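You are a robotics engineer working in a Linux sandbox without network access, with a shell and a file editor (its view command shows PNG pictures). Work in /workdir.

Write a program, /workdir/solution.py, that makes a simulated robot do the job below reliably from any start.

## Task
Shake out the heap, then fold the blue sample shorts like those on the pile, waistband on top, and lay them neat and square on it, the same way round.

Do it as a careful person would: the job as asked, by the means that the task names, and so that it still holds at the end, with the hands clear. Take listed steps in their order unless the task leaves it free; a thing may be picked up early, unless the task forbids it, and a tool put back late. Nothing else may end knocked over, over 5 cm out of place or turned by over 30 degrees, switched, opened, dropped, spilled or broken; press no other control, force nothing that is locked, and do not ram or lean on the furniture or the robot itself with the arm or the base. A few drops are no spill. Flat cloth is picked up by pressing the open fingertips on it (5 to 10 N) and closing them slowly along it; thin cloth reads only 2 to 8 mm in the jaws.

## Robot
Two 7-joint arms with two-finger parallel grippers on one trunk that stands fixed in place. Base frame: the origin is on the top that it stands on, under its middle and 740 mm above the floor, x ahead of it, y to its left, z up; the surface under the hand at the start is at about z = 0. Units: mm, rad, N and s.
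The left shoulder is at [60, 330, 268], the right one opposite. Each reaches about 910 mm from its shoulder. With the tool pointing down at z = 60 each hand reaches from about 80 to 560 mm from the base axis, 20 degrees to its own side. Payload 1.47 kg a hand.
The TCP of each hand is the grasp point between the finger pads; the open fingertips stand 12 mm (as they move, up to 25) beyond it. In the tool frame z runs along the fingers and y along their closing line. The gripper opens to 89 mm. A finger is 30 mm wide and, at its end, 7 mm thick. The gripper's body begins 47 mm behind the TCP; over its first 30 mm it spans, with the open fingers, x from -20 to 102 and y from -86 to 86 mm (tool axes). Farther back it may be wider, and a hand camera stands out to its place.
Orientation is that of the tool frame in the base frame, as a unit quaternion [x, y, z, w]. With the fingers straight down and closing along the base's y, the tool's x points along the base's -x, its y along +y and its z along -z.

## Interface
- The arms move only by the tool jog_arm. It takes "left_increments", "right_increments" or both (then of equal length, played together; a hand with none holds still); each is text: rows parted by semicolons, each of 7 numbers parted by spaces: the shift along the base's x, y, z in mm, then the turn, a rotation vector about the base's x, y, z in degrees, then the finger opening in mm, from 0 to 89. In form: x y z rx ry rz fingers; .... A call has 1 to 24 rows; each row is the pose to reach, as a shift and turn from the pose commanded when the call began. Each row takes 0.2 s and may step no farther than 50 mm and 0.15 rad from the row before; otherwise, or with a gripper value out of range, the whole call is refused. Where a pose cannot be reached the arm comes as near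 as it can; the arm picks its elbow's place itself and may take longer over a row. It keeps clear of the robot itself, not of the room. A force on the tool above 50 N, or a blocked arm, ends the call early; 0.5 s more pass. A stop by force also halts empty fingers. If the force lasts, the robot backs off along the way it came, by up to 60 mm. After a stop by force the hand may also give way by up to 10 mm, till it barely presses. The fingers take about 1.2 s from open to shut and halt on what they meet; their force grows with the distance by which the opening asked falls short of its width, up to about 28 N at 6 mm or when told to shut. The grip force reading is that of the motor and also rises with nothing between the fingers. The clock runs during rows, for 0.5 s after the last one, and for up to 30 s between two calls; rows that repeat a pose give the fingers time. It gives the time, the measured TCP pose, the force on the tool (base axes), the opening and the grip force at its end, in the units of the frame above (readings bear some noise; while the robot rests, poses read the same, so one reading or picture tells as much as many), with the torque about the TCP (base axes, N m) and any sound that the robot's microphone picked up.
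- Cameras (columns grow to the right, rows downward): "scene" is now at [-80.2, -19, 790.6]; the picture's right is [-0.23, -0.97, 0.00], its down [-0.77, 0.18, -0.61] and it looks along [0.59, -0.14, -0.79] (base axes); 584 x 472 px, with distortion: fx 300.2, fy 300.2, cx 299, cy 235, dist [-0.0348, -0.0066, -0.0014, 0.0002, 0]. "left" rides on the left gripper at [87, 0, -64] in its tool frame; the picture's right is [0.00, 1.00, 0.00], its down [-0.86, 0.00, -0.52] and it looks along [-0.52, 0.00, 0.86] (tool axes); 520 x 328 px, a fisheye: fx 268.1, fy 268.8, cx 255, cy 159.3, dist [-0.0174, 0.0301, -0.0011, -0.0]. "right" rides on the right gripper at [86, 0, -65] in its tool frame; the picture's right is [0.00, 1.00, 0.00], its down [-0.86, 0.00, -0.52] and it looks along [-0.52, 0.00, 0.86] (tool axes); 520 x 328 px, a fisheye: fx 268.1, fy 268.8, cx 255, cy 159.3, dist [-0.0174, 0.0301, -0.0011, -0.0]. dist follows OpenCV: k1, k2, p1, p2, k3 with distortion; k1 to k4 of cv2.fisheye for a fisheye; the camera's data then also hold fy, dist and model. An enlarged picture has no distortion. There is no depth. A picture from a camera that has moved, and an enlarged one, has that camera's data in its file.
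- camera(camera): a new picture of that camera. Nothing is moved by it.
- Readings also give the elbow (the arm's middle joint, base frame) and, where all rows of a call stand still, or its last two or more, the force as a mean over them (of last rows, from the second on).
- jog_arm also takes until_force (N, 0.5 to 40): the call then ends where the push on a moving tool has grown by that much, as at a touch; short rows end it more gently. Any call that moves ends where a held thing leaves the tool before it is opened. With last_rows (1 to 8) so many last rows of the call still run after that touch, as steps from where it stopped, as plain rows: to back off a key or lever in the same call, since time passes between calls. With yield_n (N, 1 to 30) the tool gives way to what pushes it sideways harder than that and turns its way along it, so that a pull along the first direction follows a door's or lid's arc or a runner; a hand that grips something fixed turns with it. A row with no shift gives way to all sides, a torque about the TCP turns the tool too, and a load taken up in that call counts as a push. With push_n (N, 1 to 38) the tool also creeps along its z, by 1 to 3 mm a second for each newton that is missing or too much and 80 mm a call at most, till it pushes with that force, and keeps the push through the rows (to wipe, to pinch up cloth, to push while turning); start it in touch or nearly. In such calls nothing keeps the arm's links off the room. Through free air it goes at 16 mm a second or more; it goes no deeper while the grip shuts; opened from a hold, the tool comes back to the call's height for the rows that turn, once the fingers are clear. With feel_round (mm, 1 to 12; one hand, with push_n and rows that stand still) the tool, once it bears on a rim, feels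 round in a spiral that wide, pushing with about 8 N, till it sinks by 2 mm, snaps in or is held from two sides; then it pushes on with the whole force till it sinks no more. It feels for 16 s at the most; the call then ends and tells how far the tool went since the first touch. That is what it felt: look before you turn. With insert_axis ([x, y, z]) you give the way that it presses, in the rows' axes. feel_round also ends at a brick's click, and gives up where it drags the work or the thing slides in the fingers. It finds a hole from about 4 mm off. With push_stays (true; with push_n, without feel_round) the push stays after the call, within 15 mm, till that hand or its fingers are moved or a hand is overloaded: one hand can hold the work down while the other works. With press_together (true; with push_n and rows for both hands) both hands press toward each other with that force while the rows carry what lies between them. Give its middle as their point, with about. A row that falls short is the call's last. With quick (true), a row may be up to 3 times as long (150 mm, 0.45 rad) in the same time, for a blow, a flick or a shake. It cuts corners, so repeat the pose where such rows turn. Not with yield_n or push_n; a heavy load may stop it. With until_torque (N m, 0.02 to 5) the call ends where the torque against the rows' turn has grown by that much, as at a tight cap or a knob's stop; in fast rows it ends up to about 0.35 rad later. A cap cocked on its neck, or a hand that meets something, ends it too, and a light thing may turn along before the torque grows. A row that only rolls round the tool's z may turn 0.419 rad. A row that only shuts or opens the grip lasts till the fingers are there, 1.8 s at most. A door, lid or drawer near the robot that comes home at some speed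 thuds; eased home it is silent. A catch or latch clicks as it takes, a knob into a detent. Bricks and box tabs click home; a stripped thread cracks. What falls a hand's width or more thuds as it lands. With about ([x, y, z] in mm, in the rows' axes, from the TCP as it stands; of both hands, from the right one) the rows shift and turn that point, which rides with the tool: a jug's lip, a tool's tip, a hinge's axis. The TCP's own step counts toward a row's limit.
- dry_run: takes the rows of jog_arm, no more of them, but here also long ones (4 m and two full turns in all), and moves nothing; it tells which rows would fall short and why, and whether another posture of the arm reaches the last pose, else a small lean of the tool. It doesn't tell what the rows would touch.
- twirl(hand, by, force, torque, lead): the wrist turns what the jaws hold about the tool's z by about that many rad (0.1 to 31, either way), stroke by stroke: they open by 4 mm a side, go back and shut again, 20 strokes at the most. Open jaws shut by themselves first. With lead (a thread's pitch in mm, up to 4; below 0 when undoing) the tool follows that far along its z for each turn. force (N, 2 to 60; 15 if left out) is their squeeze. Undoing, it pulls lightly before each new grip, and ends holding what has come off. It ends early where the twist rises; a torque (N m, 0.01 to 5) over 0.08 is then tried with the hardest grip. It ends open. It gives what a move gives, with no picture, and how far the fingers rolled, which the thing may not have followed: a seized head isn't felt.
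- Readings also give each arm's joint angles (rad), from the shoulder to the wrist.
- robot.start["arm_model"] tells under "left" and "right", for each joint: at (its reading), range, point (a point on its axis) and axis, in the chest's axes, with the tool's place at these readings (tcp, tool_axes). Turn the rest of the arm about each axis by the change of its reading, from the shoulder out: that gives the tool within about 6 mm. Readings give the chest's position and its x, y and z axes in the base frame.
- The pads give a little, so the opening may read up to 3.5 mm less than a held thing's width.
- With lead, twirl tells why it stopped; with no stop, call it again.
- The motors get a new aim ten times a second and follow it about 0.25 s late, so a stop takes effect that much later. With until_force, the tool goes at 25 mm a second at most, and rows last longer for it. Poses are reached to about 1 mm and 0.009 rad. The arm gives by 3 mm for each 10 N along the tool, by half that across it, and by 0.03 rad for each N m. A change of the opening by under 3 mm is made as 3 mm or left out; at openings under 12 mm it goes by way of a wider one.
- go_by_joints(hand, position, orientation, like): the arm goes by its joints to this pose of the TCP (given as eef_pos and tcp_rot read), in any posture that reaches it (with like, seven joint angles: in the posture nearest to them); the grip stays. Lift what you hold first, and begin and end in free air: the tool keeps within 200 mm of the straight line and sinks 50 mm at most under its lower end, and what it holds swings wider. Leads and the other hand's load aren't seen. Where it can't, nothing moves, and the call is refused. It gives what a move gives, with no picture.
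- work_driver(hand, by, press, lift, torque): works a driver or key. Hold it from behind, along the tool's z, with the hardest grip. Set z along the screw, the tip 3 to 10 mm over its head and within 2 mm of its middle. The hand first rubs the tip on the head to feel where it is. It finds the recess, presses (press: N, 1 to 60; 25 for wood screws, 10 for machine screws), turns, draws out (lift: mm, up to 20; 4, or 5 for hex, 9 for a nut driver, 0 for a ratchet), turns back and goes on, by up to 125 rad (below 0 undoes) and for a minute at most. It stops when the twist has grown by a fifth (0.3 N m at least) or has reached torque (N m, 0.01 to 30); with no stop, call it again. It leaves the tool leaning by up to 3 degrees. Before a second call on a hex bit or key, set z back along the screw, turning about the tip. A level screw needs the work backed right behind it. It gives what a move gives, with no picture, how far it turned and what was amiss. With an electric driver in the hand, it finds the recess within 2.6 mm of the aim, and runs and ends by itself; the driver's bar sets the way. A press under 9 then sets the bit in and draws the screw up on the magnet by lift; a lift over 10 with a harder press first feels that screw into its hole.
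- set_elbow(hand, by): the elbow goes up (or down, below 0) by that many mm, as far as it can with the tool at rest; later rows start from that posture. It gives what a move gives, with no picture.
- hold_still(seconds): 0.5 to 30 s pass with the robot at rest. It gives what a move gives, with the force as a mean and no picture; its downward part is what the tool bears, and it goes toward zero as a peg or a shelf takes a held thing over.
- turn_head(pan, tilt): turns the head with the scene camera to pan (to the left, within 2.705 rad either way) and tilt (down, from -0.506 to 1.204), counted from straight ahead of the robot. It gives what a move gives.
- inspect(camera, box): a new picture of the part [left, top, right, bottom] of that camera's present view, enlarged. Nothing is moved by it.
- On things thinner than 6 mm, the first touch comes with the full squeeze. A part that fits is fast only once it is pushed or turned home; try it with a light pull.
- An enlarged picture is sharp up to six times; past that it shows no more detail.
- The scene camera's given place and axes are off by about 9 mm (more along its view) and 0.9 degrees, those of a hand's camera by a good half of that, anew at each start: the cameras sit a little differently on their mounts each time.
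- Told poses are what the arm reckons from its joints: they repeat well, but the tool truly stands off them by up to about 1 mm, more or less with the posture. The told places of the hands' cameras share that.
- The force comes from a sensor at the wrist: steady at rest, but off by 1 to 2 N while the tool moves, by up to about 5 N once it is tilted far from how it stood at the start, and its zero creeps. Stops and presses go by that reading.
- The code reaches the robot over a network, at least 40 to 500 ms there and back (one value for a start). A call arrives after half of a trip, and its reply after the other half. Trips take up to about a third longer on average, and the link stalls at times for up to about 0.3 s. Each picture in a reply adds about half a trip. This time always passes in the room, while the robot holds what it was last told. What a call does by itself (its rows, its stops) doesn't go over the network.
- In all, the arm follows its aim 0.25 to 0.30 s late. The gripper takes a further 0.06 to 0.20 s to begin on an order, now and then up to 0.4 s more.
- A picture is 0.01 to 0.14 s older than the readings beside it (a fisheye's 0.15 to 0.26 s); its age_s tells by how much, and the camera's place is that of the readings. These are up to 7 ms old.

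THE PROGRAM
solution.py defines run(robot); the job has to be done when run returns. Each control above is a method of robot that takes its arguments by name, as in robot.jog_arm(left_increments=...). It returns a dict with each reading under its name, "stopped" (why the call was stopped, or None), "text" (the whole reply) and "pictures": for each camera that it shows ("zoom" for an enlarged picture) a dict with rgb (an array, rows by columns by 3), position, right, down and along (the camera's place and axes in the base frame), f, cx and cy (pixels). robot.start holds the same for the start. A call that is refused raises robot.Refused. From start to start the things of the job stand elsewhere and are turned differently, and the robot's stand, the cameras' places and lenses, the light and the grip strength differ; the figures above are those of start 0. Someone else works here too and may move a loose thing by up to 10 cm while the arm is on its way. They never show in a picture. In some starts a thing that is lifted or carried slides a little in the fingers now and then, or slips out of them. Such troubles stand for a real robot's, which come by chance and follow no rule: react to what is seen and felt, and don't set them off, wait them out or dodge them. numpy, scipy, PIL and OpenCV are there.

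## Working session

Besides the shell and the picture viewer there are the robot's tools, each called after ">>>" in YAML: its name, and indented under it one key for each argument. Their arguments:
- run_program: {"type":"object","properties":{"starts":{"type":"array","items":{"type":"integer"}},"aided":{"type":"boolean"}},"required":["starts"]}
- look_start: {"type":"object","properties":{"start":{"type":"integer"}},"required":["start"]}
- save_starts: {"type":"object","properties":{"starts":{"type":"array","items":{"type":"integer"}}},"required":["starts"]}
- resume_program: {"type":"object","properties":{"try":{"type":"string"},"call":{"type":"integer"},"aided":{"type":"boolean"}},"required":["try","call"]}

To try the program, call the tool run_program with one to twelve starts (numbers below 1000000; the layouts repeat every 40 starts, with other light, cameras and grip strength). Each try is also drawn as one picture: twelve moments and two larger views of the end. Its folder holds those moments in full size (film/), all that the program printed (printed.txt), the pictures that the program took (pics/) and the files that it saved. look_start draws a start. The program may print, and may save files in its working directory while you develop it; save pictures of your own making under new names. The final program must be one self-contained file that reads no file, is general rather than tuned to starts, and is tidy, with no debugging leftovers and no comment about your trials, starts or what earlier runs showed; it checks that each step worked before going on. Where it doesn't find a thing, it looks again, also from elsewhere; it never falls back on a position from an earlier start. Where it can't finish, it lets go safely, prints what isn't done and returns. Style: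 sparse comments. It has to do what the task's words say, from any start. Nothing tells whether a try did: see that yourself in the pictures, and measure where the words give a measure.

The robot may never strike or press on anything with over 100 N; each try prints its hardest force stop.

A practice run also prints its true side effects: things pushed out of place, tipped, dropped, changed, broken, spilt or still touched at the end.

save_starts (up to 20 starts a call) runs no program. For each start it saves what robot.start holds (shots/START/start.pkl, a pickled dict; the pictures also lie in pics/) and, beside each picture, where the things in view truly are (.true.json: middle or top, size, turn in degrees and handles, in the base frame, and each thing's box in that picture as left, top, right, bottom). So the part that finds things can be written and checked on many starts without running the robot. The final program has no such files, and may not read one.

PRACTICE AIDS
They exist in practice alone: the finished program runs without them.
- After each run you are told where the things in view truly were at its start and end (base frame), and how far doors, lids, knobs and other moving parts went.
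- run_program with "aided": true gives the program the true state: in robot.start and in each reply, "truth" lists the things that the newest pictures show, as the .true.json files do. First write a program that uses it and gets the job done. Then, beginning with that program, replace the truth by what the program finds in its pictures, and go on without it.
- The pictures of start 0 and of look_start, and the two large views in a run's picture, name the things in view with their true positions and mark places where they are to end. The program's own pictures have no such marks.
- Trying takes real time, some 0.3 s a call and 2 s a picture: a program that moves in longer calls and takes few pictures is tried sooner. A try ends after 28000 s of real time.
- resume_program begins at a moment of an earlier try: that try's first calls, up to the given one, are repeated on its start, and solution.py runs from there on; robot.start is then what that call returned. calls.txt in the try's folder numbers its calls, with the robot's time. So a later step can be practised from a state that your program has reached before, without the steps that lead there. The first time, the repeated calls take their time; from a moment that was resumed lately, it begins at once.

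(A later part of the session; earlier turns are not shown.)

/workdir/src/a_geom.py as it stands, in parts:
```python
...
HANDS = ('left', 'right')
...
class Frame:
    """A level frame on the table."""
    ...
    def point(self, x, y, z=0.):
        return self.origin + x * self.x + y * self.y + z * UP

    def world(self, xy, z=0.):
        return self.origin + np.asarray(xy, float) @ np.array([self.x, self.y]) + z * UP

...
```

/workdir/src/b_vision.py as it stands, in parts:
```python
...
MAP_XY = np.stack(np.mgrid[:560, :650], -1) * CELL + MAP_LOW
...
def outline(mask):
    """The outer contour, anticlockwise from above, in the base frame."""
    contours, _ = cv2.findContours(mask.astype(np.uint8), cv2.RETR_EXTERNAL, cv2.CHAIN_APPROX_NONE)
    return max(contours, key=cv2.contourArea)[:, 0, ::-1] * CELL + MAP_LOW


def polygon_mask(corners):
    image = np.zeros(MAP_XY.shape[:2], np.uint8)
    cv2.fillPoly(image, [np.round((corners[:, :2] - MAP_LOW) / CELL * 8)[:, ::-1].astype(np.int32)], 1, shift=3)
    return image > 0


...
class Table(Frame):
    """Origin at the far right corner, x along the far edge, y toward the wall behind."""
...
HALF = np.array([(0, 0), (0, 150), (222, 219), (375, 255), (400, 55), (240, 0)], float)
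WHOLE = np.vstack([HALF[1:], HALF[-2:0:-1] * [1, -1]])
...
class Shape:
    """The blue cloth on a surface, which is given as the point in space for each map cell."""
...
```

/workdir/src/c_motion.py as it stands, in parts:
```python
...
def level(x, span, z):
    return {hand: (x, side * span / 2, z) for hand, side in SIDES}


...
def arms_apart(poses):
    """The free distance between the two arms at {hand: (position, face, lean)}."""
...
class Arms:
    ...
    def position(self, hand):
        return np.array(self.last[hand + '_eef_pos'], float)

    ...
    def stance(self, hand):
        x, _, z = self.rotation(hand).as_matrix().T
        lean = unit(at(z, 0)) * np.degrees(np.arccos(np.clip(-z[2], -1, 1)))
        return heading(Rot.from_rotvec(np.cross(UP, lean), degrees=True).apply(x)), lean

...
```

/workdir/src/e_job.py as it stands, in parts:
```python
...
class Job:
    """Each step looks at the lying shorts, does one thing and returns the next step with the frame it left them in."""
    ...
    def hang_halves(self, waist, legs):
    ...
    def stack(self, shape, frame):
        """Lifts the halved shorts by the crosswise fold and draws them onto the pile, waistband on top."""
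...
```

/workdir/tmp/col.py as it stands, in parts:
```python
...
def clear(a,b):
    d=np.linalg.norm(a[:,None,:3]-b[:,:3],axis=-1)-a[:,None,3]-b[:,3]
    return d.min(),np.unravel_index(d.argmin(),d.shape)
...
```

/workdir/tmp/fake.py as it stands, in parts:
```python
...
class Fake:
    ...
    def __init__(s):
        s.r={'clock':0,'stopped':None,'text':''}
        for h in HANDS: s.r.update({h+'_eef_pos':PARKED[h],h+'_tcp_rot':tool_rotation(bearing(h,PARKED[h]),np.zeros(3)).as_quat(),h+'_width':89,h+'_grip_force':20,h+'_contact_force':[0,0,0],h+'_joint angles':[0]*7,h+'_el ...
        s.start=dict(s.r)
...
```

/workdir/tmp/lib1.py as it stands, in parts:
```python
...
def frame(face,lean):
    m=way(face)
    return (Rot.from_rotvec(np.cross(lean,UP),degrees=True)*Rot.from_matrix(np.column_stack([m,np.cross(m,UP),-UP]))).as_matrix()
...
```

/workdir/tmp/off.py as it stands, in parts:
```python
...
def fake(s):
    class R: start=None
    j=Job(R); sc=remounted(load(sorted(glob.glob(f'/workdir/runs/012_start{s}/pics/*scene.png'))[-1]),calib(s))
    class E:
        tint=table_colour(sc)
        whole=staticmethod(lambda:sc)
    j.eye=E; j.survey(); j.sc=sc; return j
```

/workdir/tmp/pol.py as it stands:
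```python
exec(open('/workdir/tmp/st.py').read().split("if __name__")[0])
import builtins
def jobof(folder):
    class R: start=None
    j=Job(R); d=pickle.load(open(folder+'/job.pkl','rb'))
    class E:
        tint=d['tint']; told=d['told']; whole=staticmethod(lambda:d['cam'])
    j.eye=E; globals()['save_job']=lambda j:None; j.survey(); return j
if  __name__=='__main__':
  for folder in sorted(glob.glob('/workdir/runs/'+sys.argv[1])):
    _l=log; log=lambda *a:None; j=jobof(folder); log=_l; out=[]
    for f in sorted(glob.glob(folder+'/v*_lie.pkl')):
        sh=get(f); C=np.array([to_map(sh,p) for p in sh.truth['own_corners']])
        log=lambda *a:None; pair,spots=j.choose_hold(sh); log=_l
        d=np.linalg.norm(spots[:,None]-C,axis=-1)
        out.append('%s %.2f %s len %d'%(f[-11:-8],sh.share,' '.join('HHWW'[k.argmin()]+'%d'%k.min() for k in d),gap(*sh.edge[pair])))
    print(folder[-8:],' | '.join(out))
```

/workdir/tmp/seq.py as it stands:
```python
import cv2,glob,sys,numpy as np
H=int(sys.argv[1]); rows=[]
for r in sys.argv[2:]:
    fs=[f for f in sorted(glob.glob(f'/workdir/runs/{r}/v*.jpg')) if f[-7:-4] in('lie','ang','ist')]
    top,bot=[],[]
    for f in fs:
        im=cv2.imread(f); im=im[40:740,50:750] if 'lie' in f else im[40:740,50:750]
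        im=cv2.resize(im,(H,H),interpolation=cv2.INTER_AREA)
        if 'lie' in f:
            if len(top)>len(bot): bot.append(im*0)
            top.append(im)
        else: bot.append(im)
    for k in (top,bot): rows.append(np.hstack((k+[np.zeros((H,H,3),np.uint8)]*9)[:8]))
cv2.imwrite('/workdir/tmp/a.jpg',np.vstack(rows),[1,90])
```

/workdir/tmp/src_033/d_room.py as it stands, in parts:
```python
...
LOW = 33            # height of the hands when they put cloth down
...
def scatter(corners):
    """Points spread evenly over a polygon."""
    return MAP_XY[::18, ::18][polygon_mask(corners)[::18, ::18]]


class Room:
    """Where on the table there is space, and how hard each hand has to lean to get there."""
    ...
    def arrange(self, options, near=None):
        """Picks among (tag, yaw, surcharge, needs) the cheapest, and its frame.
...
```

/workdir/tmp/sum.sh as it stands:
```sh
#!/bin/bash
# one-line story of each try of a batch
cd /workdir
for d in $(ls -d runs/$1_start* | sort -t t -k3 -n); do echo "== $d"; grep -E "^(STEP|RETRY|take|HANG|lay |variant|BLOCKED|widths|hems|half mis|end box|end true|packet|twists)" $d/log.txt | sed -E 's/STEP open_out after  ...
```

```bash
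cd /workdir; cat > tmp/t6.py <<'E'
exec(open('/workdir/tmp/fake.py').read().split("if __name__=='__main__':\n  for folder")[0])
P={0: ([239.0, 113.0], 153.0), 1: ([234.0, 145.0], 150.0), 2:([371,298],91), 3: ([306.0, 154.0], 82.0), 4: ([306.0, 280.0], 74.0), 5: ([288.0, 97.0], 146.0), 6: ([399.0, 283.0], 100.0), 7: ([325.0, 227.0], 66.0), 8: ([213.0, 167.0], 135.0), 9: ([255.0, 119.0], 116.0), 10: ([301.0, 263.0], 67.0), 11: ([214.0, 157.0], 159.0), 12: ([197.0, 114.0], 134.0), 13: ([325.0, 274.0], 73.0), 14: ([185.0, 159.0], 140.0), 15: ([332.0, 199.0], 108.0), 16: ([208.0, 138.0], 157.0), 17: ([228.0, 178.0], 135.0), 18: ([275.0, 134.0], 128.0), 19: ([303.0, 99.0], 129.0), 20: ([223.0, 139.0], 117.0), 21: ([259.0, 114.0], 142.0), 22: ([316.0, 148.0], 105.0), 23: ([224.0, 175.0], 138.0), 24: ([253.0, 130.0], 123.0), 25: ([217.0, 174.0], 132.0), 27: ([176.0, 139.0], 144.0), 28: ([268.0, 100.0], 138.0), 29: ([214.0, 80.0], 142.0), 30: ([295.0, 148.0], 134.0), 31: ([304.0, 124.0], 142.0), 32: ([321.0, 201.0], 67.0), 33: ([206.0, 128.0], 136.0), 34: ([185.0, 114.0], 135.0), 35: ([313.0, 160.0], 93.0), 36: ([310.0, 218.0], 76.0), 37: ([200.0, 112.0], 139.0), 38: ([288.0, 120.0], 144.0), 39: ([301.0, 83.0], 131.0)}
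B=(2,3,4,6,7,10,13,15,22,26,32,35,36)
def synth(s):
    j=Job(Fake()); t=Table.__new__(Table); Frame.__init__(t,*(((560,-388),90) if s in B else ((810,-158),135))); t.wall=760 if s in B else 790
    j.arms.table=t; j.pile=Frame(*P[s]); j.room=Room(j.arms,np.ones((560,650),bool),j.pile); j.survey=lambda:j.pile
    return j
def flat(frame,poly):
    sh=Shape.__new__(Shape); sh.mask=polygon_mask(frame.world(poly)); sh.cells=MAP_XY[sh.mask]; sh.edge=outline(sh.mask); return sh
if __name__=='__main__':
  for s in ([int(a) for a in sys.argv[1:]] or P):
    j=synth(s); out=[]; log=lambda *a:out.append(' '.join(map(str,a))[:60]) if a[0][:5] in('BLOCK','twist') else None
    mins=[]
    def log_jog(a,g): mins.append((arms_apart({h:(a.position(h),*a.stance(h)) for h in HANDS}),*[np.linalg.norm(a.stance(h)[1]) for h in HANDS]))
    try:
        hold={h:np.array(p) for h,p in level(400,260,0).items()}
        st=[level(x,265,z) for x,z in [(460, 415), (365, 380), (70, 105), (0,LOW)]]
        _,f=j.room.arrange([(None,yaw,(yaw/20)**2,dict(cloth=scatter(WHOLE) - [25, 0], pairs=[[(-10, 0), (320, 0)]],bare=[(320, y) for y in (-70, 0, 70)],holds=st)) for yaw in range(-60,61,6)])
        g=j.hang_halves(f.point(-5,0),f.point(330,0)); out.append('open %s %d half %s %d'%(f.origin[:2],f.yaw,g.origin[:2],g.yaw)); mins.clear()
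        j.stack(flat(g,HALF*[1,0.95]),g)
    except Retry as e: out.append('RETRY '+str(e))
    print(s,' | '.join(out),'min %d'%min(m[0] for m in mins), 'lean',np.array(mins[-3][1:]))
E
python3 tmp/t6.py
```

```text
0 twists [66, 37] | open [ 295. -215.] 30 half [ 325. -275.] 20 | twists [45, 91] min 16 lean [27. 28.]
1 twists [66, 37] | open [ 295. -215.] 30 half [ 325. -275.] 20 | twists [41, 91] min 17 lean [31. 26.]
2 twists [72, 77] | open [190. -50.] 0 half [145.  70.] -50 | twists [84, 36] min 60 lean [27. 26.]
3 twists [72, 65] | open [190. -50.] 0 half [160. -65.] -50 | twists [113, 32] min 27 lean [27. 26.]
4 twists [72, 75] | open [190. -50.] 0 half [175.  10.] -60 | twists [75, 15] min 35 lean [27. 26.]
5 twists [65, 37] | open [ 280. -200.] 24 half [ 325. -275.] 20 | twists [32, 91] min 38 lean [25. 26.]
6 twists [72, 67] | open [190. -50.] 0 half [160. -50.] -50 | twists [98, 48] min 33 lean [27. 25.]
7 twists [72, 75] | open [190. -50.] 0 half [175.  10.] -60 | twists [77, 12] min 35 lean [27. 26.]
8 twists [66, 49] | open [ 280. -200.] 30 half [ 280. -245.] 10 | twists [42, 114] min 17 lean [32. 26.]
9 twists [66, 49] | open [ 295. -215.] 30 half [ 280. -245.] 10 | twists [43, 131] min 41 lean [27. 26.]
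10 twists [72, 75] | open [190. -50.] 0 half [175.  10.] -60 | twists [75, 14] min 35 lean [27. 26.]
11 twists [65, 37] | open [ 280. -185.] 30 half [ 325. -275.] 20 | twists [53, 91] min 7 lean [37. 39.]
12 twists [65, 49] | open [ 295. -200.] 30 half [ 280. -245.] 10 | twists [42, 114] min 23 lean [30. 26.]
13 twists [72, 75] | open [190. -50.] 0 half [175.  10.] -60 | twists [75, 15] min 35 lean [27. 26.]
14 twists [65, 37] | open [ 280. -185.] 30 half [ 325. -275.] 20 | twists [44, 111] min 16 lean [37. 28.]
15 twists [72, 67] | open [190. -50.] 0 half [160. -50.] -50 | twists [138, 56] min 33 lean [27. 26.]
16 twists [66, 37] | open [ 280. -200.] 30 half [ 325. -275.] 20 | twists [53, 91] min 7 lean [34. 38.]
17 twists [66, 49] | open [ 280. -200.] 30 half [ 280. -245.] 10 | twists [42, 113] min 19 lean [30. 26.]
18 twists [66, 49] | open [ 295. -215.] 30 half [ 280. -245.] 10 | twists [42, 113] min 36 lean [27. 26.]
19 twists [66, 49] | open [ 295. -215.] 30 half [ 280. -260.] 10 | twists [41, 105] min 59 lean [27. 26.]
20 twists [65, 49] | open [ 280. -185.] 30 half [ 280. -245.] 10 | twists [44, 136] min 21 lean [27. 26.]
21 twists [66, 37] | open [ 295. -215.] 30 half [ 325. -275.] 20 | twists [32, 95] min 33 lean [27. 26.]
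22 twists [72, 65] | open [190. -50.] 0 half [160. -65.] -50 | twists [148, 56] min 27 lean [27. 26.]
23 twists [65, 37] | open [ 280. -185.] 30 half [ 325. -275.] 20 | twists [33, 109] min 16 lean [31. 26.]
24 twists [66, 49] | open [ 295. -215.] 30 half [ 280. -245.] 10 | twists [42, 122] min 31 lean [27. 26.]
25 twists [65, 49] | open [ 280. -185.] 30 half [ 280. -245.] 10 | twists [42, 118] min 16 lean [31. 26.]
27 twists [65, 37] | open [ 280. -185.] 30 half [ 325. -275.] 20 | twists [50, 106] min 16 lean [38. 44.]
28 twists [65, 37] | open [ 280. -200.] 24 half [ 325. -275.] 20 | twists [32, 97] min 41 lean [26. 26.]
29 twists [65, 37] | open [ 295. -200.] 30 half [ 325. -275.] 20 | twists [41, 98] min 16 lean [26. 26.]
30 twists [61, 49] | open [ 280. -200.] 24 half [ 280. -245.] 10 | twists [42, 103] min 39 lean [27. 25.]
31 twists [66, 37] | open [ 295. -215.] 30 half [ 325. -275.] 20 | twists [32, 91] min 46 lean [26. 22.]
32 twists [72, 74] | open [190. -50.] 0 half [175.  -5.] -60 | twists [81, 13] min 32 lean [27. 26.]
33 twists [65, 37] | open [ 295. -200.] 30 half [ 325. -275.] 20 | twists [35, 111] min 24 lean [30. 26.]
34 twists [65, 49] | open [ 295. -200.] 30 half [ 280. -245.] 10 | twists [42, 115] min 17 lean [32. 26.]
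35 twists [72, 67] | open [190. -50.] 0 half [160. -50.] -50 | twists [127, 43] min 33 lean [27. 26.]
36 twists [72, 75] | open [190. -50.] 0 half [175.  10.] -60 | twists [86, 21] min 35 lean [27. 26.]
37 twists [65, 37] | open [ 295. -200.] 30 half [ 325. -275.] 20 | twists [40, 107] min 16 lean [30. 26.]
38 twists [65, 37] | open [ 280. -185.] 24 half [ 325. -275.] 20 | twists [32, 91] min 41 lean [26. 24.]
39 twists [66, 36] | open [ 295. -215.] 30 half [ 325. -290.] 20 | twists [31, 101] min 61 lean [27. 26.]
```

>>> run_program:
  starts: [40,43,44,45,50,51,54,62,67,69,72,75]
  aided: true

```text
start 40: the program ran to its end; ended at 371 s after 183 calls; force stops 0; side effects: none; picture: runs/034_start40/film.png
truly, at the start (base frame, mm): blue sample shorts middle [486.0, -188.0, 32.0], its own corners (two of the hem, then the upper outer ends) [[429.0, -187.0, 1.0], [539.0, -257.0, 2.0], [548.0, -198.0, 2.0], [459.0, -95.0, 1.0]], the middle of its top edge [565.0, -114.0, 4.0], 23% lying open; folded shorts middle [238.0, 113.0, 30.0], turned 153.0 degrees; folded shorts middle [241.0, 105.0, 14.0], turned 151.0 degrees; sample board middle [241.0, 107.0, 3.0], turned 152.0 degrees; graded nest leaflet middle [542.0, -826.0, 120.0], turned 135.0 degrees
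truly, at the end (base frame, mm): blue sample shorts middle [447.0, -178.0, 10.0], its own corners (two of the hem, then the upper outer ends) [[458.0, -343.0, 39.0], [464.0, 95.0, 2.0], [242.0, -173.0, 19.0], [438.0, -384.0, 24.0]], the middle of its top edge [334.0, -291.0, 7.0], 69% lying open
Trying again: one leg lies over the other.
Not done: the shorts are not folded on the pile, as time.

start 43: the program ran to its end; ended at 340 s after 176 calls; force stops 0; side effects: none; picture: runs/034_start43/film.png
truly, at the start (base frame, mm): blue sample shorts middle [311.0, -177.0, 32.0], its own corners (two of the hem, then the upper outer ends) [[271.0, -136.0, 1.0], [299.0, -263.0, 2.0], [348.0, -228.0, 2.0], [358.0, -92.0, 1.0]], the middle of its top edge [419.0, -180.0, 4.0], 23% lying open; folded shorts middle [306.0, 154.0, 30.0], turned 82.0 degrees; folded shorts middle [299.0, 148.0, 14.0], turned 80.0 degrees; sample board middle [301.0, 149.0, 3.0], turned 81.0 degrees
truly, at the end (base frame, mm): blue sample shorts middle [299.0, -59.0, 20.0], its own corners (two of the hem, then the upper outer ends) [[203.0, -239.0, 20.0], [497.0, 135.0, 15.0], [168.0, 69.0, 64.0], [193.0, -207.0, 11.0]], the middle of its top edge [164.0, -61.0, 3.0], 63% lying open
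Trying again: one leg lies over the other.
Not done: the shorts are not folded on the pile, as time.

start 44: the program ran to its end; ended at 350 s after 196 calls; force stops 0; side effects: none; picture: runs/034_start44/film.png
truly, at the start (base frame, mm): blue sample shorts middle [325.0, -163.0, 32.0], its own corners (two of the hem, then the upper outer ends) [[365.0, -204.0, 1.0], [337.0, -77.0, 2.0], [288.0, -112.0, 2.0], [278.0, -248.0, 1.0]], the middle of its top edge [217.0, -160.0, 4.0], 23% lying open
truly, at the end (base frame, mm): blue sample shorts middle [359.0, -47.0, 18.0], its own corners (two of the hem, then the upper outer ends) [[345.0, -11.0, 2.0], [278.0, -170.0, 11.0], [312.0, -44.0, 8.0], [324.0, -103.0, 1.0]], the middle of its top edge [371.0, -127.0, 1.0], 28% lying open; folded shorts middle [307.0, 280.0, 30.0], turned 74.0 degrees; folded shorts middle [300.0, 276.0, 14.0], turned 72.0 degrees; sample board middle [301.0, 277.0, 3.0], turned 73.0 degrees
Trying again: the folded shorts are not square with the pile.
Not done: the shorts are not folded on the pile, as time.

start 45: the program ran to its end; ended at 356 s after 164 calls; force stops 0; side effects: none; picture: runs/034_start45/film.png
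truly, at the start (base frame, mm): blue sample shorts middle [522.0, -133.0, 32.0], its own corners (two of the hem, then the upper outer ends) [[579.0, -134.0, 1.0], [470.0, -64.0, 2.0], [460.0, -123.0, 2.0], [549.0, -226.0, 1.0]], the middle of its top edge [443.0, -207.0, 4.0], 23% lying open; folded shorts middle [288.0, 97.0, 30.0], turned 146.0 degrees; folded shorts middle [290.0, 89.0, 14.0], turned 143.0 degrees; sample board middle [290.0, 91.0, 3.0], turned 145.0 degrees
truly, at the end (base frame, mm): blue sample shorts middle [463.0, -60.0, 19.0], its own corners (two of the hem, then the upper outer ends) [[608.0, 162.0, -42.0], [387.0, -306.0, 12.0], [410.0, -49.0, 3.0], [302.0, -3.0, 42.0]], the middle of its top edge [350.0, -10.0, 39.0], 57% lying open
Trying again: a corner is not where it should be.
Not done: the shorts are not folded on the pile, as time.

start 50: the program ran to its end; ended at 257 s after 138 calls; force stops 0; side effects: none; picture: runs/034_start50/film.png
truly, at the start (base frame, mm): blue sample shorts middle [311.0, -177.0, 32.0], its own corners (two of the hem, then the upper outer ends) [[271.0, -136.0, 1.0], [299.0, -263.0, 2.0], [348.0, -228.0, 2.0], [358.0, -92.0, 1.0]], the middle of its top edge [419.0, -180.0, 4.0], 23% lying open; folded shorts middle [301.0, 263.0, 30.0], turned 67.0 degrees; folded shorts middle [294.0, 259.0, 14.0], turned 65.0 degrees; sample board middle [295.0, 260.0, 3.0], turned 66.0 degrees
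truly, at the end (base frame, mm): blue sample shorts middle [303.0, 245.0, 49.0], its own corners (two of the hem, then the upper outer ends) [[324.0, 370.0, 40.0], [322.0, 389.0, 61.0], [189.0, 316.0, 38.0], [222.0, 329.0, 64.0]], the middle of its top edge [153.0, 206.0, 71.0], 32% lying open; folded shorts middle [302.0, 263.0, 30.0], turned 67.0 degrees; folded shorts middle [294.0, 259.0, 14.0], turned 65.0 degrees; sample board middle [295.0, 260.0, 3.0], turned 66.0 degrees
The shorts lie folded on the pile.

start 51: the program ran to its end; ended at 340 s after 176 calls; force stops 0; side effects: none; picture: runs/034_start51/film.png
truly, at the start (base frame, mm): blue sample shorts middle [484.0, -177.0, 28.0], its own corners (two of the hem, then the upper outer ends) [[458.0, -157.0, 1.0], [532.0, -219.0, 1.0], [517.0, -219.0, 15.0], [480.0, -225.0, 1.0]], the middle of its top edge [553.0, -220.0, 41.0], 24% lying open; folded shorts middle [214.0, 157.0, 30.0], turned 159.0 degrees; folded shorts middle [217.0, 149.0, 14.0], turned 156.0 degrees; graded nest leaflet middle [543.0, -826.0, 120.0], turned 135.0 degrees; sample board middle [217.0, 151.0, 3.0], turned 158.0 degrees
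truly, at the end (base frame, mm): blue sample shorts middle [331.0, -71.0, 19.0], its own corners (two of the hem, then the upper outer ends) [[476.0, -278.0, 5.0], [182.0, -59.0, 15.0], [334.0, 145.0, 49.0], [514.0, -41.0, 18.0]], the middle of its top edge [420.0, 54.0, 9.0], 57% lying open
Not done: the shorts are not folded on the pile, as time.

start 54: the program ran to its end; ended at 355 s after 185 calls; force stops 0; side effects: none; picture: runs/034_start54/film.png
truly, at the start (base frame, mm): blue sample shorts middle [486.0, -169.0, 32.0], its own corners (two of the hem, then the upper outer ends) [[544.0, -169.0, 1.0], [434.0, -99.0, 2.0], [424.0, -158.0, 2.0], [513.0, -261.0, 1.0]], the middle of its top edge [408.0, -242.0, 4.0], 23% lying open; folded shorts middle [185.0, 159.0, 30.0], turned 140.0 degrees; folded shorts middle [186.0, 151.0, 14.0], turned 137.0 degrees; sample board middle [186.0, 153.0, 3.0], turned 139.0 degrees
truly, at the end (base frame, mm): blue sample shorts middle [427.0, -112.0, 11.0], its own corners (two of the hem, then the upper outer ends) [[229.0, -7.0, 29.0], [750.0, -146.0, 11.0], [416.0, -11.0, 24.0], [243.0, -166.0, 38.0]], the middle of its top edge [315.0, -109.0, 30.0], 45% lying open
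Trying again: the halves do not lie on each other.
Not done: the shorts are not folded on the pile, as time.

start 62: the program ran to its end; ended at 349 s after 219 calls; force stops 0; side effects: none; picture: runs/034_start62/film.png
truly, at the start (base frame, mm): blue sample shorts middle [324.0, -163.0, 32.0], its own corners (two of the hem, then the upper outer ends) [[365.0, -204.0, 1.0], [337.0, -77.0, 2.0], [288.0, -112.0, 2.0], [278.0, -248.0, 1.0]], the middle of its top edge [217.0, -160.0, 4.0], 23% lying open; folded shorts middle [316.0, 148.0, 30.0], turned 105.0 degrees; folded shorts middle [313.0, 140.0, 14.0], turned 102.0 degrees; sample board middle [313.0, 142.0, 3.0], turned 104.0 degrees
truly, at the end (base frame, mm): blue sample shorts middle [456.0, 142.0, 27.0], its own corners (two of the hem, then the upper outer ends) [[304.0, 320.0, 2.0], [405.0, 180.0, 48.0], [522.0, -68.0, 2.0], [594.0, 148.0, 6.0]], the middle of its top edge [587.0, 73.0, -2.0], 45% lying open
Trying again: a pinch came up empty.
Trying again: a corner is not where it should be.
Trying again: a hand did not get to the cloth.
Trying again: a hand did not get to the cloth.
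Not done: the shorts are not folded on the pile, as time.

start 67: the program ran to its end; ended at 354 s after 164 calls; force stops 0; side effects: none; picture: runs/034_start67/film.png
truly, at the start (base frame, mm): blue sample shorts middle [484.0, -177.0, 28.0], its own corners (two of the hem, then the upper outer ends) [[458.0, -157.0, 1.0], [532.0, -219.0, 1.0], [516.0, -220.0, 15.0], [480.0, -225.0, 1.0]], the middle of its top edge [553.0, -221.0, 41.0], 24% lying open; folded shorts middle [176.0, 139.0, 30.0], turned 144.0 degrees; folded shorts middle [178.0, 131.0, 14.0], turned 142.0 degrees; graded nest leaflet middle [542.0, -826.0, 120.0], turned 135.0 degrees; sample board middle [177.0, 133.0, 3.0], turned 143.0 degrees
truly, at the end (base frame, mm): blue sample shorts middle [383.0, -86.0, 14.0], its own corners (two of the hem, then the upper outer ends) [[183.0, 59.0, 39.0], [434.0, -332.0, 1.0], [593.0, -153.0, 6.0], [453.0, 117.0, 15.0]], the middle of its top edge [525.0, -8.0, 2.0], 62% lying open
Trying again: one leg lies over the other.
Not done: the shorts are not folded on the pile, as time.

start 69: the program ran to its end; ended at 354 s after 170 calls; force stops 0; side effects: none; picture: runs/034_start69/film.png
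truly, at the start (base frame, mm): blue sample shorts middle [451.0, -152.0, 32.0], its own corners (two of the hem, then the upper outer ends) [[394.0, -152.0, 1.0], [503.0, -222.0, 2.0], [513.0, -163.0, 2.0], [424.0, -60.0, 1.0]], the middle of its top edge [529.0, -79.0, 4.0], 23% lying open; folded shorts middle [214.0, 80.0, 30.0], turned 142.0 degrees; folded shorts middle [215.0, 71.0, 14.0], turned 140.0 degrees; sample board middle [215.0, 73.0, 3.0], turned 141.0 degrees
truly, at the end (base frame, mm): blue sample shorts middle [375.0, -148.0, 18.0], its own corners (two of the hem, then the upper outer ends) [[381.0, -346.0, 17.0], [292.0, 41.0, 39.0], [440.0, 34.0, 4.0], [492.0, -216.0, 3.0]], the middle of its top edge [514.0, -94.0, 2.0], 55% lying open
Trying again: one leg lies over the other.
Trying again: a corner is not where it should be.
Trying again: the shorts do not lie flat.
Not done: the shorts are not folded on the pile, as time.

start 72: the program ran to its end; ended at 412 s after 199 calls; force stops 0; side effects: none; picture: runs/034_start72/film.png
truly, at the start (base frame, mm): blue sample shorts middle [325.0, -163.0, 32.0], its own corners (two of the hem, then the upper outer ends) [[365.0, -204.0, 1.0], [337.0, -77.0, 2.0], [288.0, -112.0, 2.0], [278.0, -248.0, 1.0]], the middle of its top edge [217.0, -160.0, 4.0], 23% lying open; folded shorts middle [321.0, 201.0, 30.0], turned 67.0 degrees; folded shorts middle [314.0, 197.0, 14.0], turned 65.0 degrees; sample board middle [316.0, 198.0, 3.0], turned 66.0 degrees
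truly, at the end (base frame, mm): blue sample shorts middle [331.0, 162.0, 56.0], its own corners (two of the hem, then the upper outer ends) [[353.0, 277.0, 39.0], [322.0, 244.0, 41.0], [268.0, 235.0, 96.0], [219.0, 226.0, 42.0]], the middle of its top edge [176.0, 142.0, 69.0], 27% lying open; folded shorts middle [321.0, 200.0, 30.0], turned 67.0 degrees
Trying again: a corner is not where it should be.
Trying again: the folded shorts are not square with the pile.
Not done: the shorts are not folded on the pile, as time.

start 75: the program ran to its end; ended at 340 s after 183 calls; force stops 0; side effects: none; picture: runs/034_start75/film.png
truly, at the start (base frame, mm): blue sample shorts middle [324.0, -163.0, 32.0], its own corners (two of the hem, then the upper outer ends) [[365.0, -204.0, 1.0], [337.0, -77.0, 2.0], [288.0, -112.0, 2.0], [278.0, -248.0, 1.0]], the middle of its top edge [217.0, -160.0, 4.0], 23% lying open; folded shorts middle [313.0, 160.0, 30.0], turned 93.0 degrees; folded shorts middle [308.0, 154.0, 14.0], turned 90.0 degrees; sample board middle [309.0, 155.0, 3.0], turned 92.0 degrees
truly, at the end (base frame, mm): blue sample shorts middle [460.0, -71.0, 23.0], its own corners (two of the hem, then the upper outer ends) [[382.0, -245.0, 9.0], [535.0, 128.0, 1.0], [543.0, -41.0, 9.0], [447.0, -136.0, 1.0]], the middle of its top edge [431.0, -61.0, 3.0], 30% lying open
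Trying again: the halves do not lie on each other.
Not done: the shorts are not folded on the pile, as time.
```

```bash
cd /workdir; sed -i 's/|packet|twists)/|packet|length|REPRESS)/' tmp/sum.sh; tmp/sum.sh 034 | sed -E 's/lay strip ([0-9]+) \[[^]]*\] [-0-9.]+/strip \1/g; s/lay \([^)]*\) \[[^]]*\] [-0-9.]+; //g; s/REPRESS [^;]*; //g; s/end true[^;]*; //'; grep -h REPRESS runs/034*/log.txt | sort | awk '{printf "%s:%s/%d>%s/%d ", $2,$3,$4,$6,$7}'
```

```text
== runs/034_start40
o15; take one 0.30 corner; HANG W- 365 491 230 25; strip 515; o32; length 499 [False True]; take one 0.48 hem; HANG H- 569 8 377 531; strip 560; o50; length 509 [True False]; take two 0.46 469; HANG WH 481 326 7 194 20; o69; take one 0.44 hem; HANG W- 295 488 181 30; strip 560; o86; length 515 [False True]; take one 0.45 hem; HANG H- 508 25 342 505; strip 475; o103; length 472 [False False]; take two 0.43 428; HANG -H 477 193 20 61 135; o121; take one 0.42 hem; HANG -- 157 464 376 157; strip 500; o138; length 488 [False False]; take two 0.51 444; HANG H- 472 220 18 297 146; o157; take waist 0.56 216 side -1; HANG WH 235 30 387 9 28; HALVE@175 t362; RETRY one leg lies over the other; o181; 
== runs/034_start43
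o15; take one 0.26 corner; HANG W- 372 489 219 27; strip 560; o31; length 499 [False True]; take one 0.44 hem; HANG H- 541 29 374 505; strip 465; o48; length 524 [True False]; take two 0.42 484; HANG WH 481 372 14 185 27; o67; take one 0.47 hem; HANG W- 356 508 222 35; strip 560; o83; length 413 [False False]; take one 0.38 hem; HANG H- 489 41 282 454; strip 560; o99; length 471 [False False]; take two 0.46 428; HANG HH 480 42 26 261 165; o116; take one 0.37 hem; HANG -- 194 423 364 135; strip 465; o133; length 456 [False False]; take two 0.38 417; HANG H- 467 168 0 252 197; o151; take waist 0.46 268 side -1; HANG WW 300 33 341 14 17; HALVE@168 t332; RETRY one leg lies over the other; o174; 
== runs/034_start44
o15; take one 0.29 corner; HANG -- 251 259 254 260; strip 365; o31; length 242 [False False]; take one 0.30 hem; HANG -- 509 93 275 456; strip 560; o47; length 489 [False False]; take two 0.51 446; HANG H- 476 21 94 212 162; o66; take waist 0.48 248 side -1; HANG WW 266 309 379 13 9; HALVE@86 t157; hems [360 376] [45 -45]; hems [371 376] [0 -49]; hems [366 366] [-4 -4]; widths waist 5.6 legs 4.8; STACK@123 t215; half misfit 6.3 astray 21 fold 228 width 0 227 slant 2.3; INSPECT@137 t243; end box [-122 -113] [114 116]; packet [-8 -2 -15 1] misfit 5.0 astray 3 turn -1.6; RETRY the folded shorts are not square with the pile; o144; take one 0.36 corner; HANG -- 236 56 170 105; strip 290; o161; length 284 [False False]; take one 0.30 hem; HANG -- 186 281 267 257; strip 345; o178; length 296 [True True]; take one 0.32 corner; HANG H- 244 30 131 55; strip 350; o194; 
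== runs/034_start45
o15; take one 0.29 corner; HANG -W 259 409 230 46; strip 500; o31; length 332 [False False]; take one 0.38 hem; HANG -- 193 84 345 369; strip 420; o47; length 399 [False False]; take one 0.43 hem; HANG -- 421 429 98 54; strip 550; o64; length 418 [False True]; take one 0.41 hem; HANG H- 28 495 463 310; strip 560; o81; length 486 [True False]; take two 0.43 438; HANG WH 479 18 346 8 194; o100; take one 0.59 hem; HANG -- 421 250 135 282; strip 340; o120; length 446 [False False]; take two 0.44 365; HANG -- 393 126 224 93 203; o139; take waist 0.56 200 side -1; HANG -H 300 441 17 258 64; HALVE@156 t347; RETRY a corner is not where it should be; o162; 
== runs/034_start50
o15; take one 0.26 corner; HANG W- 364 491 219 26; strip 560; o32; length 507 [False True]; take one 0.50 hem; HANG H- 555 20 376 524; strip 545; o50; length 525 [False False]; take two 0.48 483; HANG HH 481 9 6 334 350; o67; take waist 0.51 243 side -1; HANG WW 250 392 405 12 17; HALVE@84 t166; hems [372 363] [45 -42]; hems [365 360] [7 -43]; hems [365 365] [2 2]; widths waist 5.3 legs 4.7; STACK@121 t227; half misfit 5.1 astray 15 fold 223 width 1 223 slant 4.1; INSPECT@134 t255; end box [-122 -117] [126 120]; packet [-8 2 -3 5] misfit 3.9 astray 5 turn -5.2; 
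== runs/034_start51
o15; take one 0.29 corner; HANG -- 191 451 346 149; strip 435; o31; length 486 [False True]; take one 0.50 hem; HANG -- 530 64 357 508; strip 560; o49; length 502 [True False]; take two 0.49 455; HANG WH 483 58 45 228 46; o68; take one 0.35 hem; HANG -- 272 484 324 74; strip 400; o85; length 460 [False False]; take two 0.37 365; HANG -- 386 238 105 231 50; o104; take one 0.41 hem; HANG -- 476 108 280 420; strip 520; o121; length 427 [True False]; take one 0.49 corner; HANG H- 15 566 544 366; strip 515; o137; length 508 [False False]; take one 0.52 hem; HANG -- 458 92 210 386; strip 485; o155; length 473 [False False]; take two 0.45 428; HANG -H 479 17 69 249 269; o174; 
== runs/034_start54
o15; take one 0.19 corner; HANG -W 255 392 221 46; strip 520; o31; length 389 [False False]; take one 0.34 hem; HANG -H 521 28 371 495; strip 560; o47; length 505 [False False]; take two 0.43 461; HANG HH 480 39 26 335 298; o66; take waist 0.53 232 side -1; HANG WW 242 379 383 13 17; HALVE@83 t162; hems [355 387] [44 -20]; hems [384 384] [-16 -16]; widths waist 6.4 legs 4.0; STACK@110 t208; half misfit 12.6 astray 114 fold 218 width 1 301 slant 0.0; RETRY the halves do not lie on each other; o115; take one 0.63 corner; HANG H- 543 28 328 513; strip 560; o131; length 486 [True False]; take one 0.41 hem; HANG -W 301 509 239 27; strip 450; o148; length 453 [False False]; take two 0.44 414; HANG HW 462 278 30 179 30; o166; take one 0.46 hem; HANG H- 528 30 332 496; strip 535; o183; 
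== runs/034_start62
o15; take one 0.29 corner; HANG -- 248 262 259 262; strip 365; o31; length 260 [True False]; take one 0.29 corner; RETRY a pinch came up empty; o40; length 258 [True False]; take one 0.29 corner; HANG -- 490 85 235 423; strip 560; o57; length 465 [False False]; take one 0.49 hem; HANG -- 91 445 395 195; strip 380; o76; length 415 [False False]; take one 0.37 hem; HANG -- 401 110 70 271; strip 510; o93; length 404 [False False]; take one 0.38 hem; HANG H- 18 561 550 377; strip 560; o110; length 539 [False False]; take two 0.46 485; HANG -H 483 14 57 357 323; o127; take waist 0.60 252 side -1; HANG WW 257 390 385 15 19; HALVE@146 t254; hems [351 382] [45 -17]; RETRY a corner is not where it should be; o163; take waist 0.92 216 side 1; BLOCKED arms -35 {'left': (array([206., -10., 165]), np.float64(-89.61803379527106), array([0., -6., 0])), 'right': (array([208., -226., 150]), np.float64(-89.61803379527097), array([0., -33., 0]))}; RETRY a hand did not get to the cloth; o171; take waist 0.92 204 side 1; BLOCKED arms -33 {'left': (array([206., -10., 165]), np.float64(-87.19362974822545), array([0., -8., 0])), 'right': (array([216., -214., 150]), np.float64(-87.19362974822549), array([2., -31., 0]))}; RETRY a hand did not get to the cloth; o179; take one 0.92 corner; HANG -- 160 432 427 358; strip 475; o198; length 399 [True False]; take one 0.33 corner; HANG W- 515 400 35 226; strip 560; o217; 
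== runs/034_start67
o15; take one 0.28 corner; HANG -- 176 459 352 149; strip 445; o31; length 494 [False False]; take one 0.55 hem; HANG H- 528 20 355 509; strip 560; o49; length 494 [False False]; take two 0.52 452; HANG -H 481 197 16 285 118; o68; take waist 0.42 232 side -1; HANG -W 300 111 379 25 214; HALVE@85 t184; RETRY one leg lies over the other; o91; length 368 [False False]; take one 0.58 hem; HANG -H 557 22 324 517; strip 560; o109; length 474 [True False]; take two 0.52 428; HANG HH 482 29 23 117 304; o127; take one 0.33 hem; HANG -H 21 506 498 344; strip 560; o144; length 526 [True False]; take two 0.43 481; HANG H- 481 24 79 271 319; o162; 
== runs/034_start69
o15; take one 0.29 corner; HANG W- 366 495 231 25; strip 525; o32; take waist 0.52 202 side 1; HANG WW 214 372 379 25 28; HALVE@50 t103; RETRY one leg lies over the other; o58; take two 0.84 326; HANG HH 481 17 43 346 345; o78; take waist 0.68 230 side -1; HANG WW 240 354 376 24 16; HALVE@98 t201; hems [341 313] [15 -59]; RETRY a corner is not where it should be; o110; take two 0.81 334; HANG -- 480 52 63 286 261; o128; take waist 0.66 262 side -1; HANG WW 276 348 356 32 28; HALVE@144 t303; hems [312 311] [2 -41]; RETRY the shorts do not lie flat; o150; take two 0.78 338; HANG HH 481 39 46 289 270; o168; 
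== runs/034_start72
o15; take one 0.29 corner; HANG -- 254 268 250 248; strip 380; o31; length 239 [True False]; take one 0.31 corner; HANG W- 517 52 34 286; strip 560; o48; length 508 [False True]; take one 0.49 hem; HANG H- 44 567 537 375; strip 560; o66; length 520 [False False]; take two 0.48 477; HANG -H 481 22 70 311 330; o84; take waist 0.60 215 side -1; HANG -W 223 376 417 50 16; HALVE@100 t203; hems [372 371] [67 21]; RETRY a corner is not where it should be; o113; take two 0.83 275; HANG -H 479 19 81 306 326; o132; take waist 0.60 212 side -1; HANG WW 227 381 410 38 19; HALVE@150 t309; hems [373 370] [89 4]; hems [368 368] [9 9]; widths waist 3.2 legs 6.8; STACK@175 t365; half misfit 7.6 astray 22 fold 217 width 10 214 slant 5.0; INSPECT@190 t401; end box [-126 -122] [90 112]; packet [-4 7 -40 -3] misfit 11.0 astray 6 turn 1.1; RETRY the folded shorts are not square with the pile; o197; 
== runs/034_start75
o15; take one 0.29 corner; HANG -- 254 261 228 236; strip 345; o31; length 228 [True False]; take one 0.32 corner; HANG -W 369 504 246 38; strip 440; o47; take waist 0.47 217 side -1; HANG WW 229 374 384 16 32; HALVE@63 t113; hems [379 362] [18 -31]; hems [381 381] [15 15]; widths waist 7.6 legs 3.6; STACK@88 t156; half misfit 13.8 astray 66 fold 215 width 4 276 slant 0.0; RETRY the halves do not lie on each other; o94; take one 0.58 corner; HANG -- 106 445 415 336; strip 540; o111; length 418 [True False]; take one 0.42 corner; HANG -W 501 360 45 224; strip 520; o129; length 481 [False True]; take one 0.47 hem; HANG -H 40 515 473 272; strip 560; o147; length 500 [True False]; take two 0.57 473; HANG HH 481 32 23 217 296; o165; take one 0.41 hem; HANG -- 487 128 223 426; strip 560; o181; 
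0:29.5/0>0.0/15 0:3.1/3>2.3/7 0:3.6/5>2.9/13 0:4.0/9>4.3/7 0:4.3/6>3.3/27 0:4.4/4>3.6/7 0:4.7/6>4.0/7 0:4.8/5>3.5/5 0:5.9/12>5.6/18 0:5.9/8>4.0/28 0:6.3/12>5.3/27 0:6.4/12>6.7/9 0:6.8/11>6.5/13 0:6.8/11>6.0/12 0:6.8/12>6.8/10 0:6.9/12>6.3/19 0:7.2/14>6.0/22 0:7.2/8>4.4/20 0:7.6/11>6.8/15 1:2.3/6>2.0/27 1:2.9/6>2.4/27 1:4.0/5>2.3/27 1:4.3/7>3.6/27 1:4.3/9>3.7/28 1:4.4/4>3.2/27 1:4.4/7>3.6/28 1:4.8/5>2.9/28 1:4.9/8>3.2/27 1:6.3/10>5.0/28 1:6.3/12>5.9/18 1:6.4/9>5.6/22 1:6.5/12>5.3/28 1:6.8/10>6.4/13 1:6.8/12>4.4/28 1:7.2/8>6.0/14 1:7.6/12>6.8/18 1:8.0/13>7.2/17 2:3.3/7>2.3/28 2:4.3/6>2.6/27 2:4.3/6>3.1/27 2:4.3/8>3.7/28 2:4.4/5>3.2/20 2:4.5/4>3.2/19 2:4.8/6>3.2/28 2:5.2/3>2.8/20 2:5.2/5>3.1/27 2:5.9/10>4.7/27 2:5.9/11>5.0/27 2:6.4/14>6.8/13 2:6.5/8>4.7/27 2:6.8/10>3.6/27 2:7.2/10>5.2/28 2:7.2/11>6.1/17 2:7.2/13>7.2/14 2:7.2/8>4.5/23 
```

```bash
cd /workdir; python3 tmp/seq.py 240 034_start40 034_start43 034_start67
```

```text
(no output)
```

View /workdir/tmp/a.jpg

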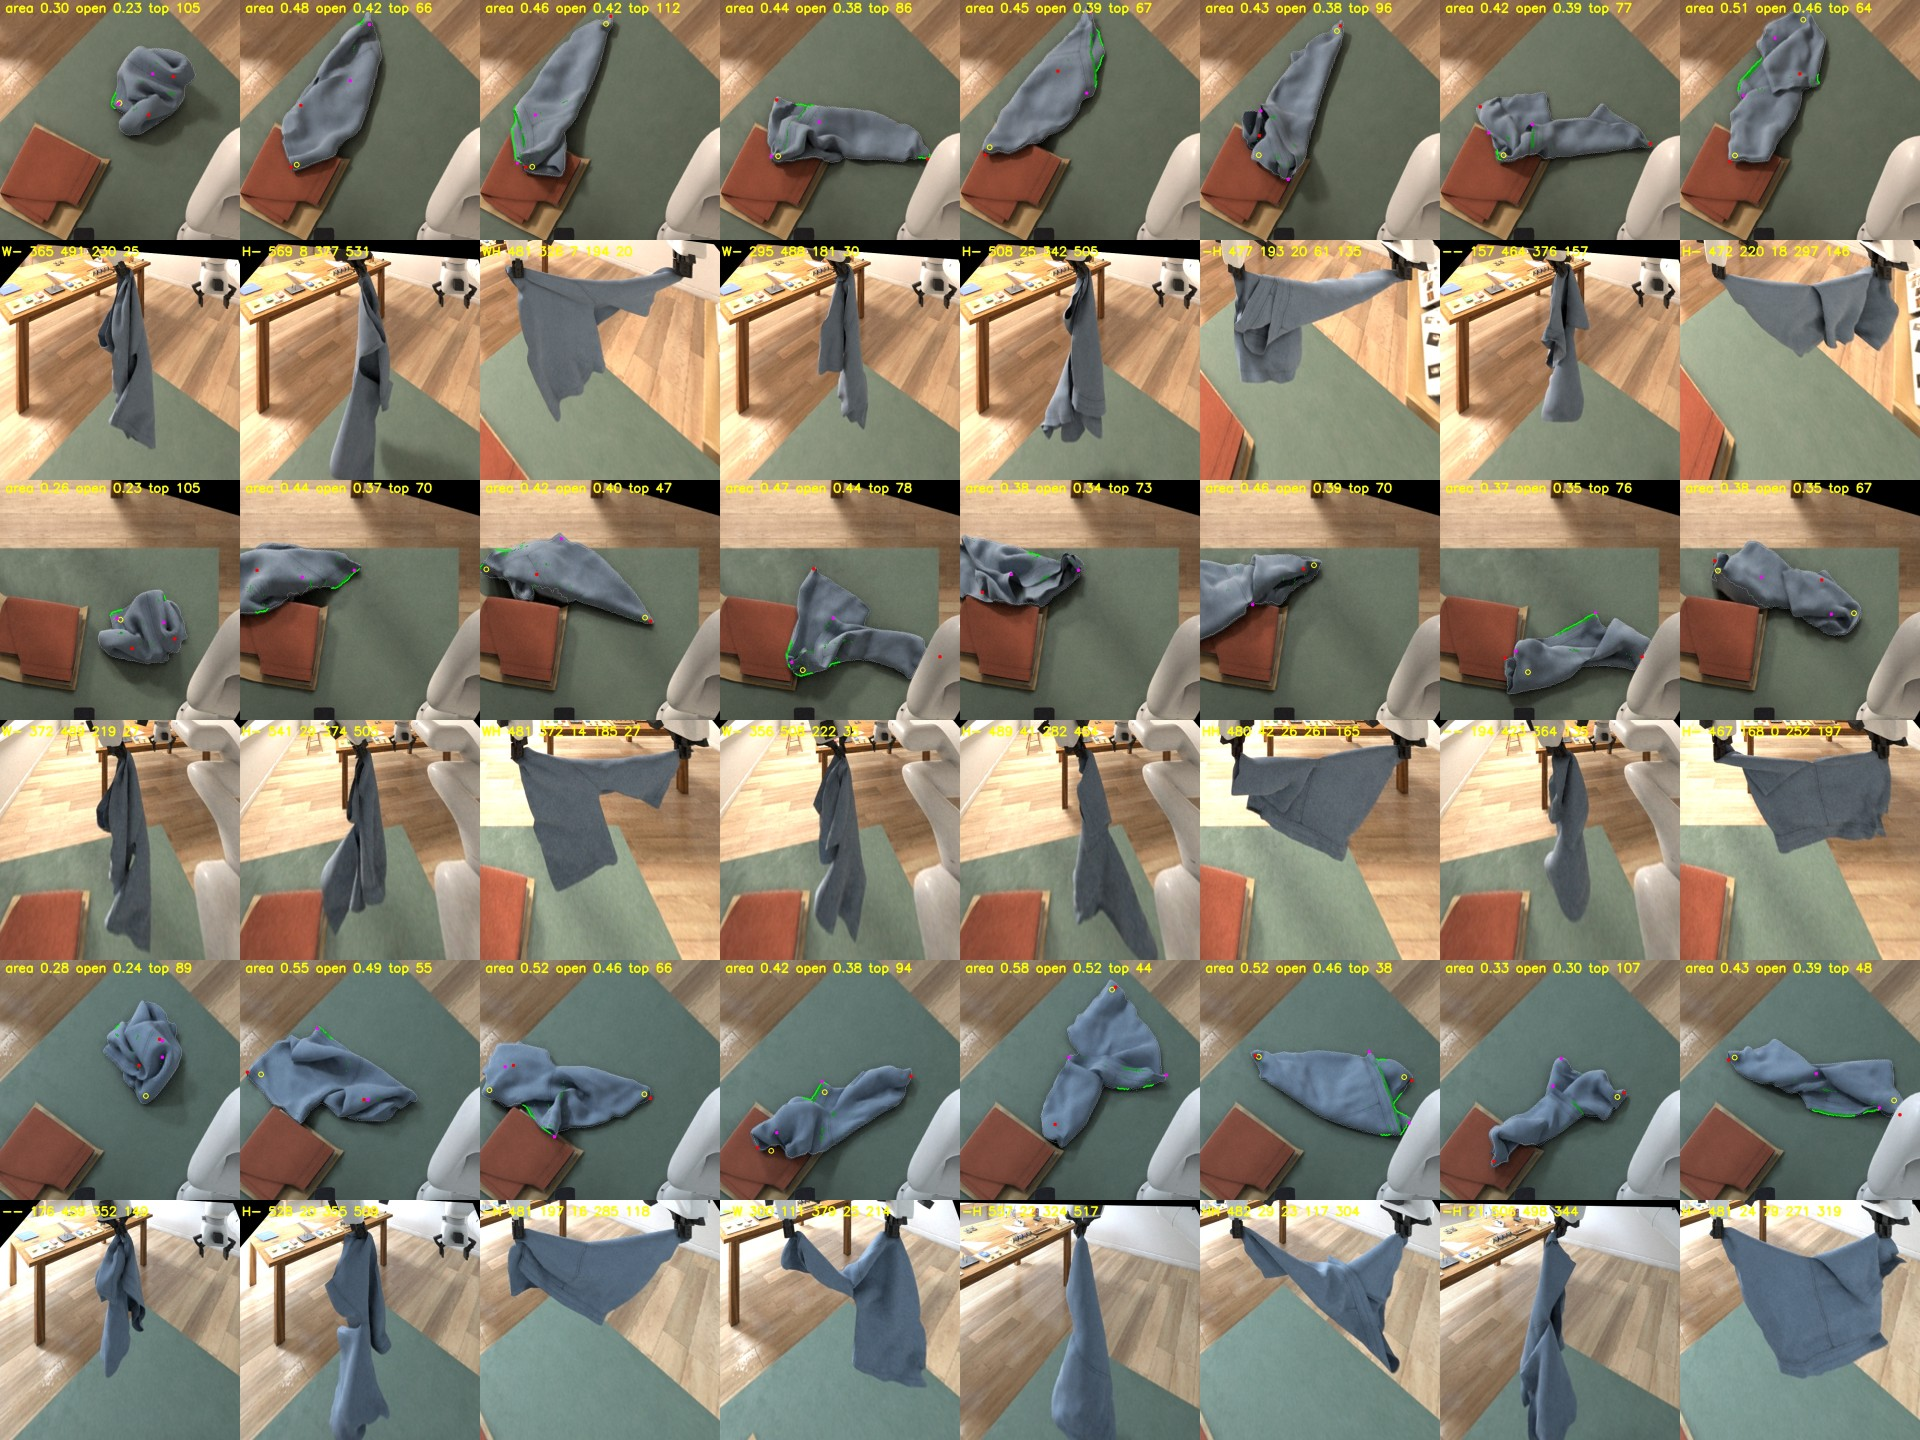

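```bash
cd /workdir; python3 tmp/seq.py 240 034_start45 034_start51 034_start54; grep -h "^lay (" runs/034_start{40,43,45,51,54}/log.txt; grep -h -B1 "^lay (" runs/034_start40/log.txt | grep arrange
```

```text
lay (500, 240.5681452312421, 420) [ 310. -140.    0.] 6.0
lay (500, 238.76400482484792, 420) [ 310. -140.    0.] 6.0
lay (440, 236.41777111714762, 420) [ 310. -140.    0.] 30.0
lay (460, 117.69456232128992, 415) [ 340. -275.    0.] 42.0
lay (440, 240.5500831427834, 420) [ 235. -170.    0.] 6.0
lay (440, 240.2005203991032, 420) [ 235. -170.    0.] 6.0
lay (380, 233.95004808719318, 420) [250. -95.   0.] 0.0
lay (460, 150.0002999997, 415) [190. -95.   0.] 6.0
lay (380, 239.8992496861964, 420) [295. -20.   0.] 42.0
lay (380, 196.94822289119546, 420) [295. -20.   0.] 42.0
lay (460, 150.16377725670063, 415) [ 310. -170.    0.] 24.0
lay (440, 241.51346235769137, 420) [ 310. -185.    0.] 42.0
lay (440, 193.1010939896509, 420) [ 310. -185.    0.] 42.0
lay (380, 239.90150583103892, 420) [ 325. -125.    0.] 42.0
lay (380, 240.4292255529681, 420) [ 355. -155.    0.] 42.0
lay (460, 121.35303869289801, 415) [ 295. -185.    0.] 36.0
lay (380, 231.497823963855, 420) [ 340. -140.    0.] 42.0
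arrange 59 [{' [ 310. -140.    0.] 6.0
arrange 44 [{' [ 310. -140.    0.] 6.0
arrange 44 [{' [ 310. -140.    0.] 30.0
arrange 26 [{' [ 340. -275.    0.] 42.0
```

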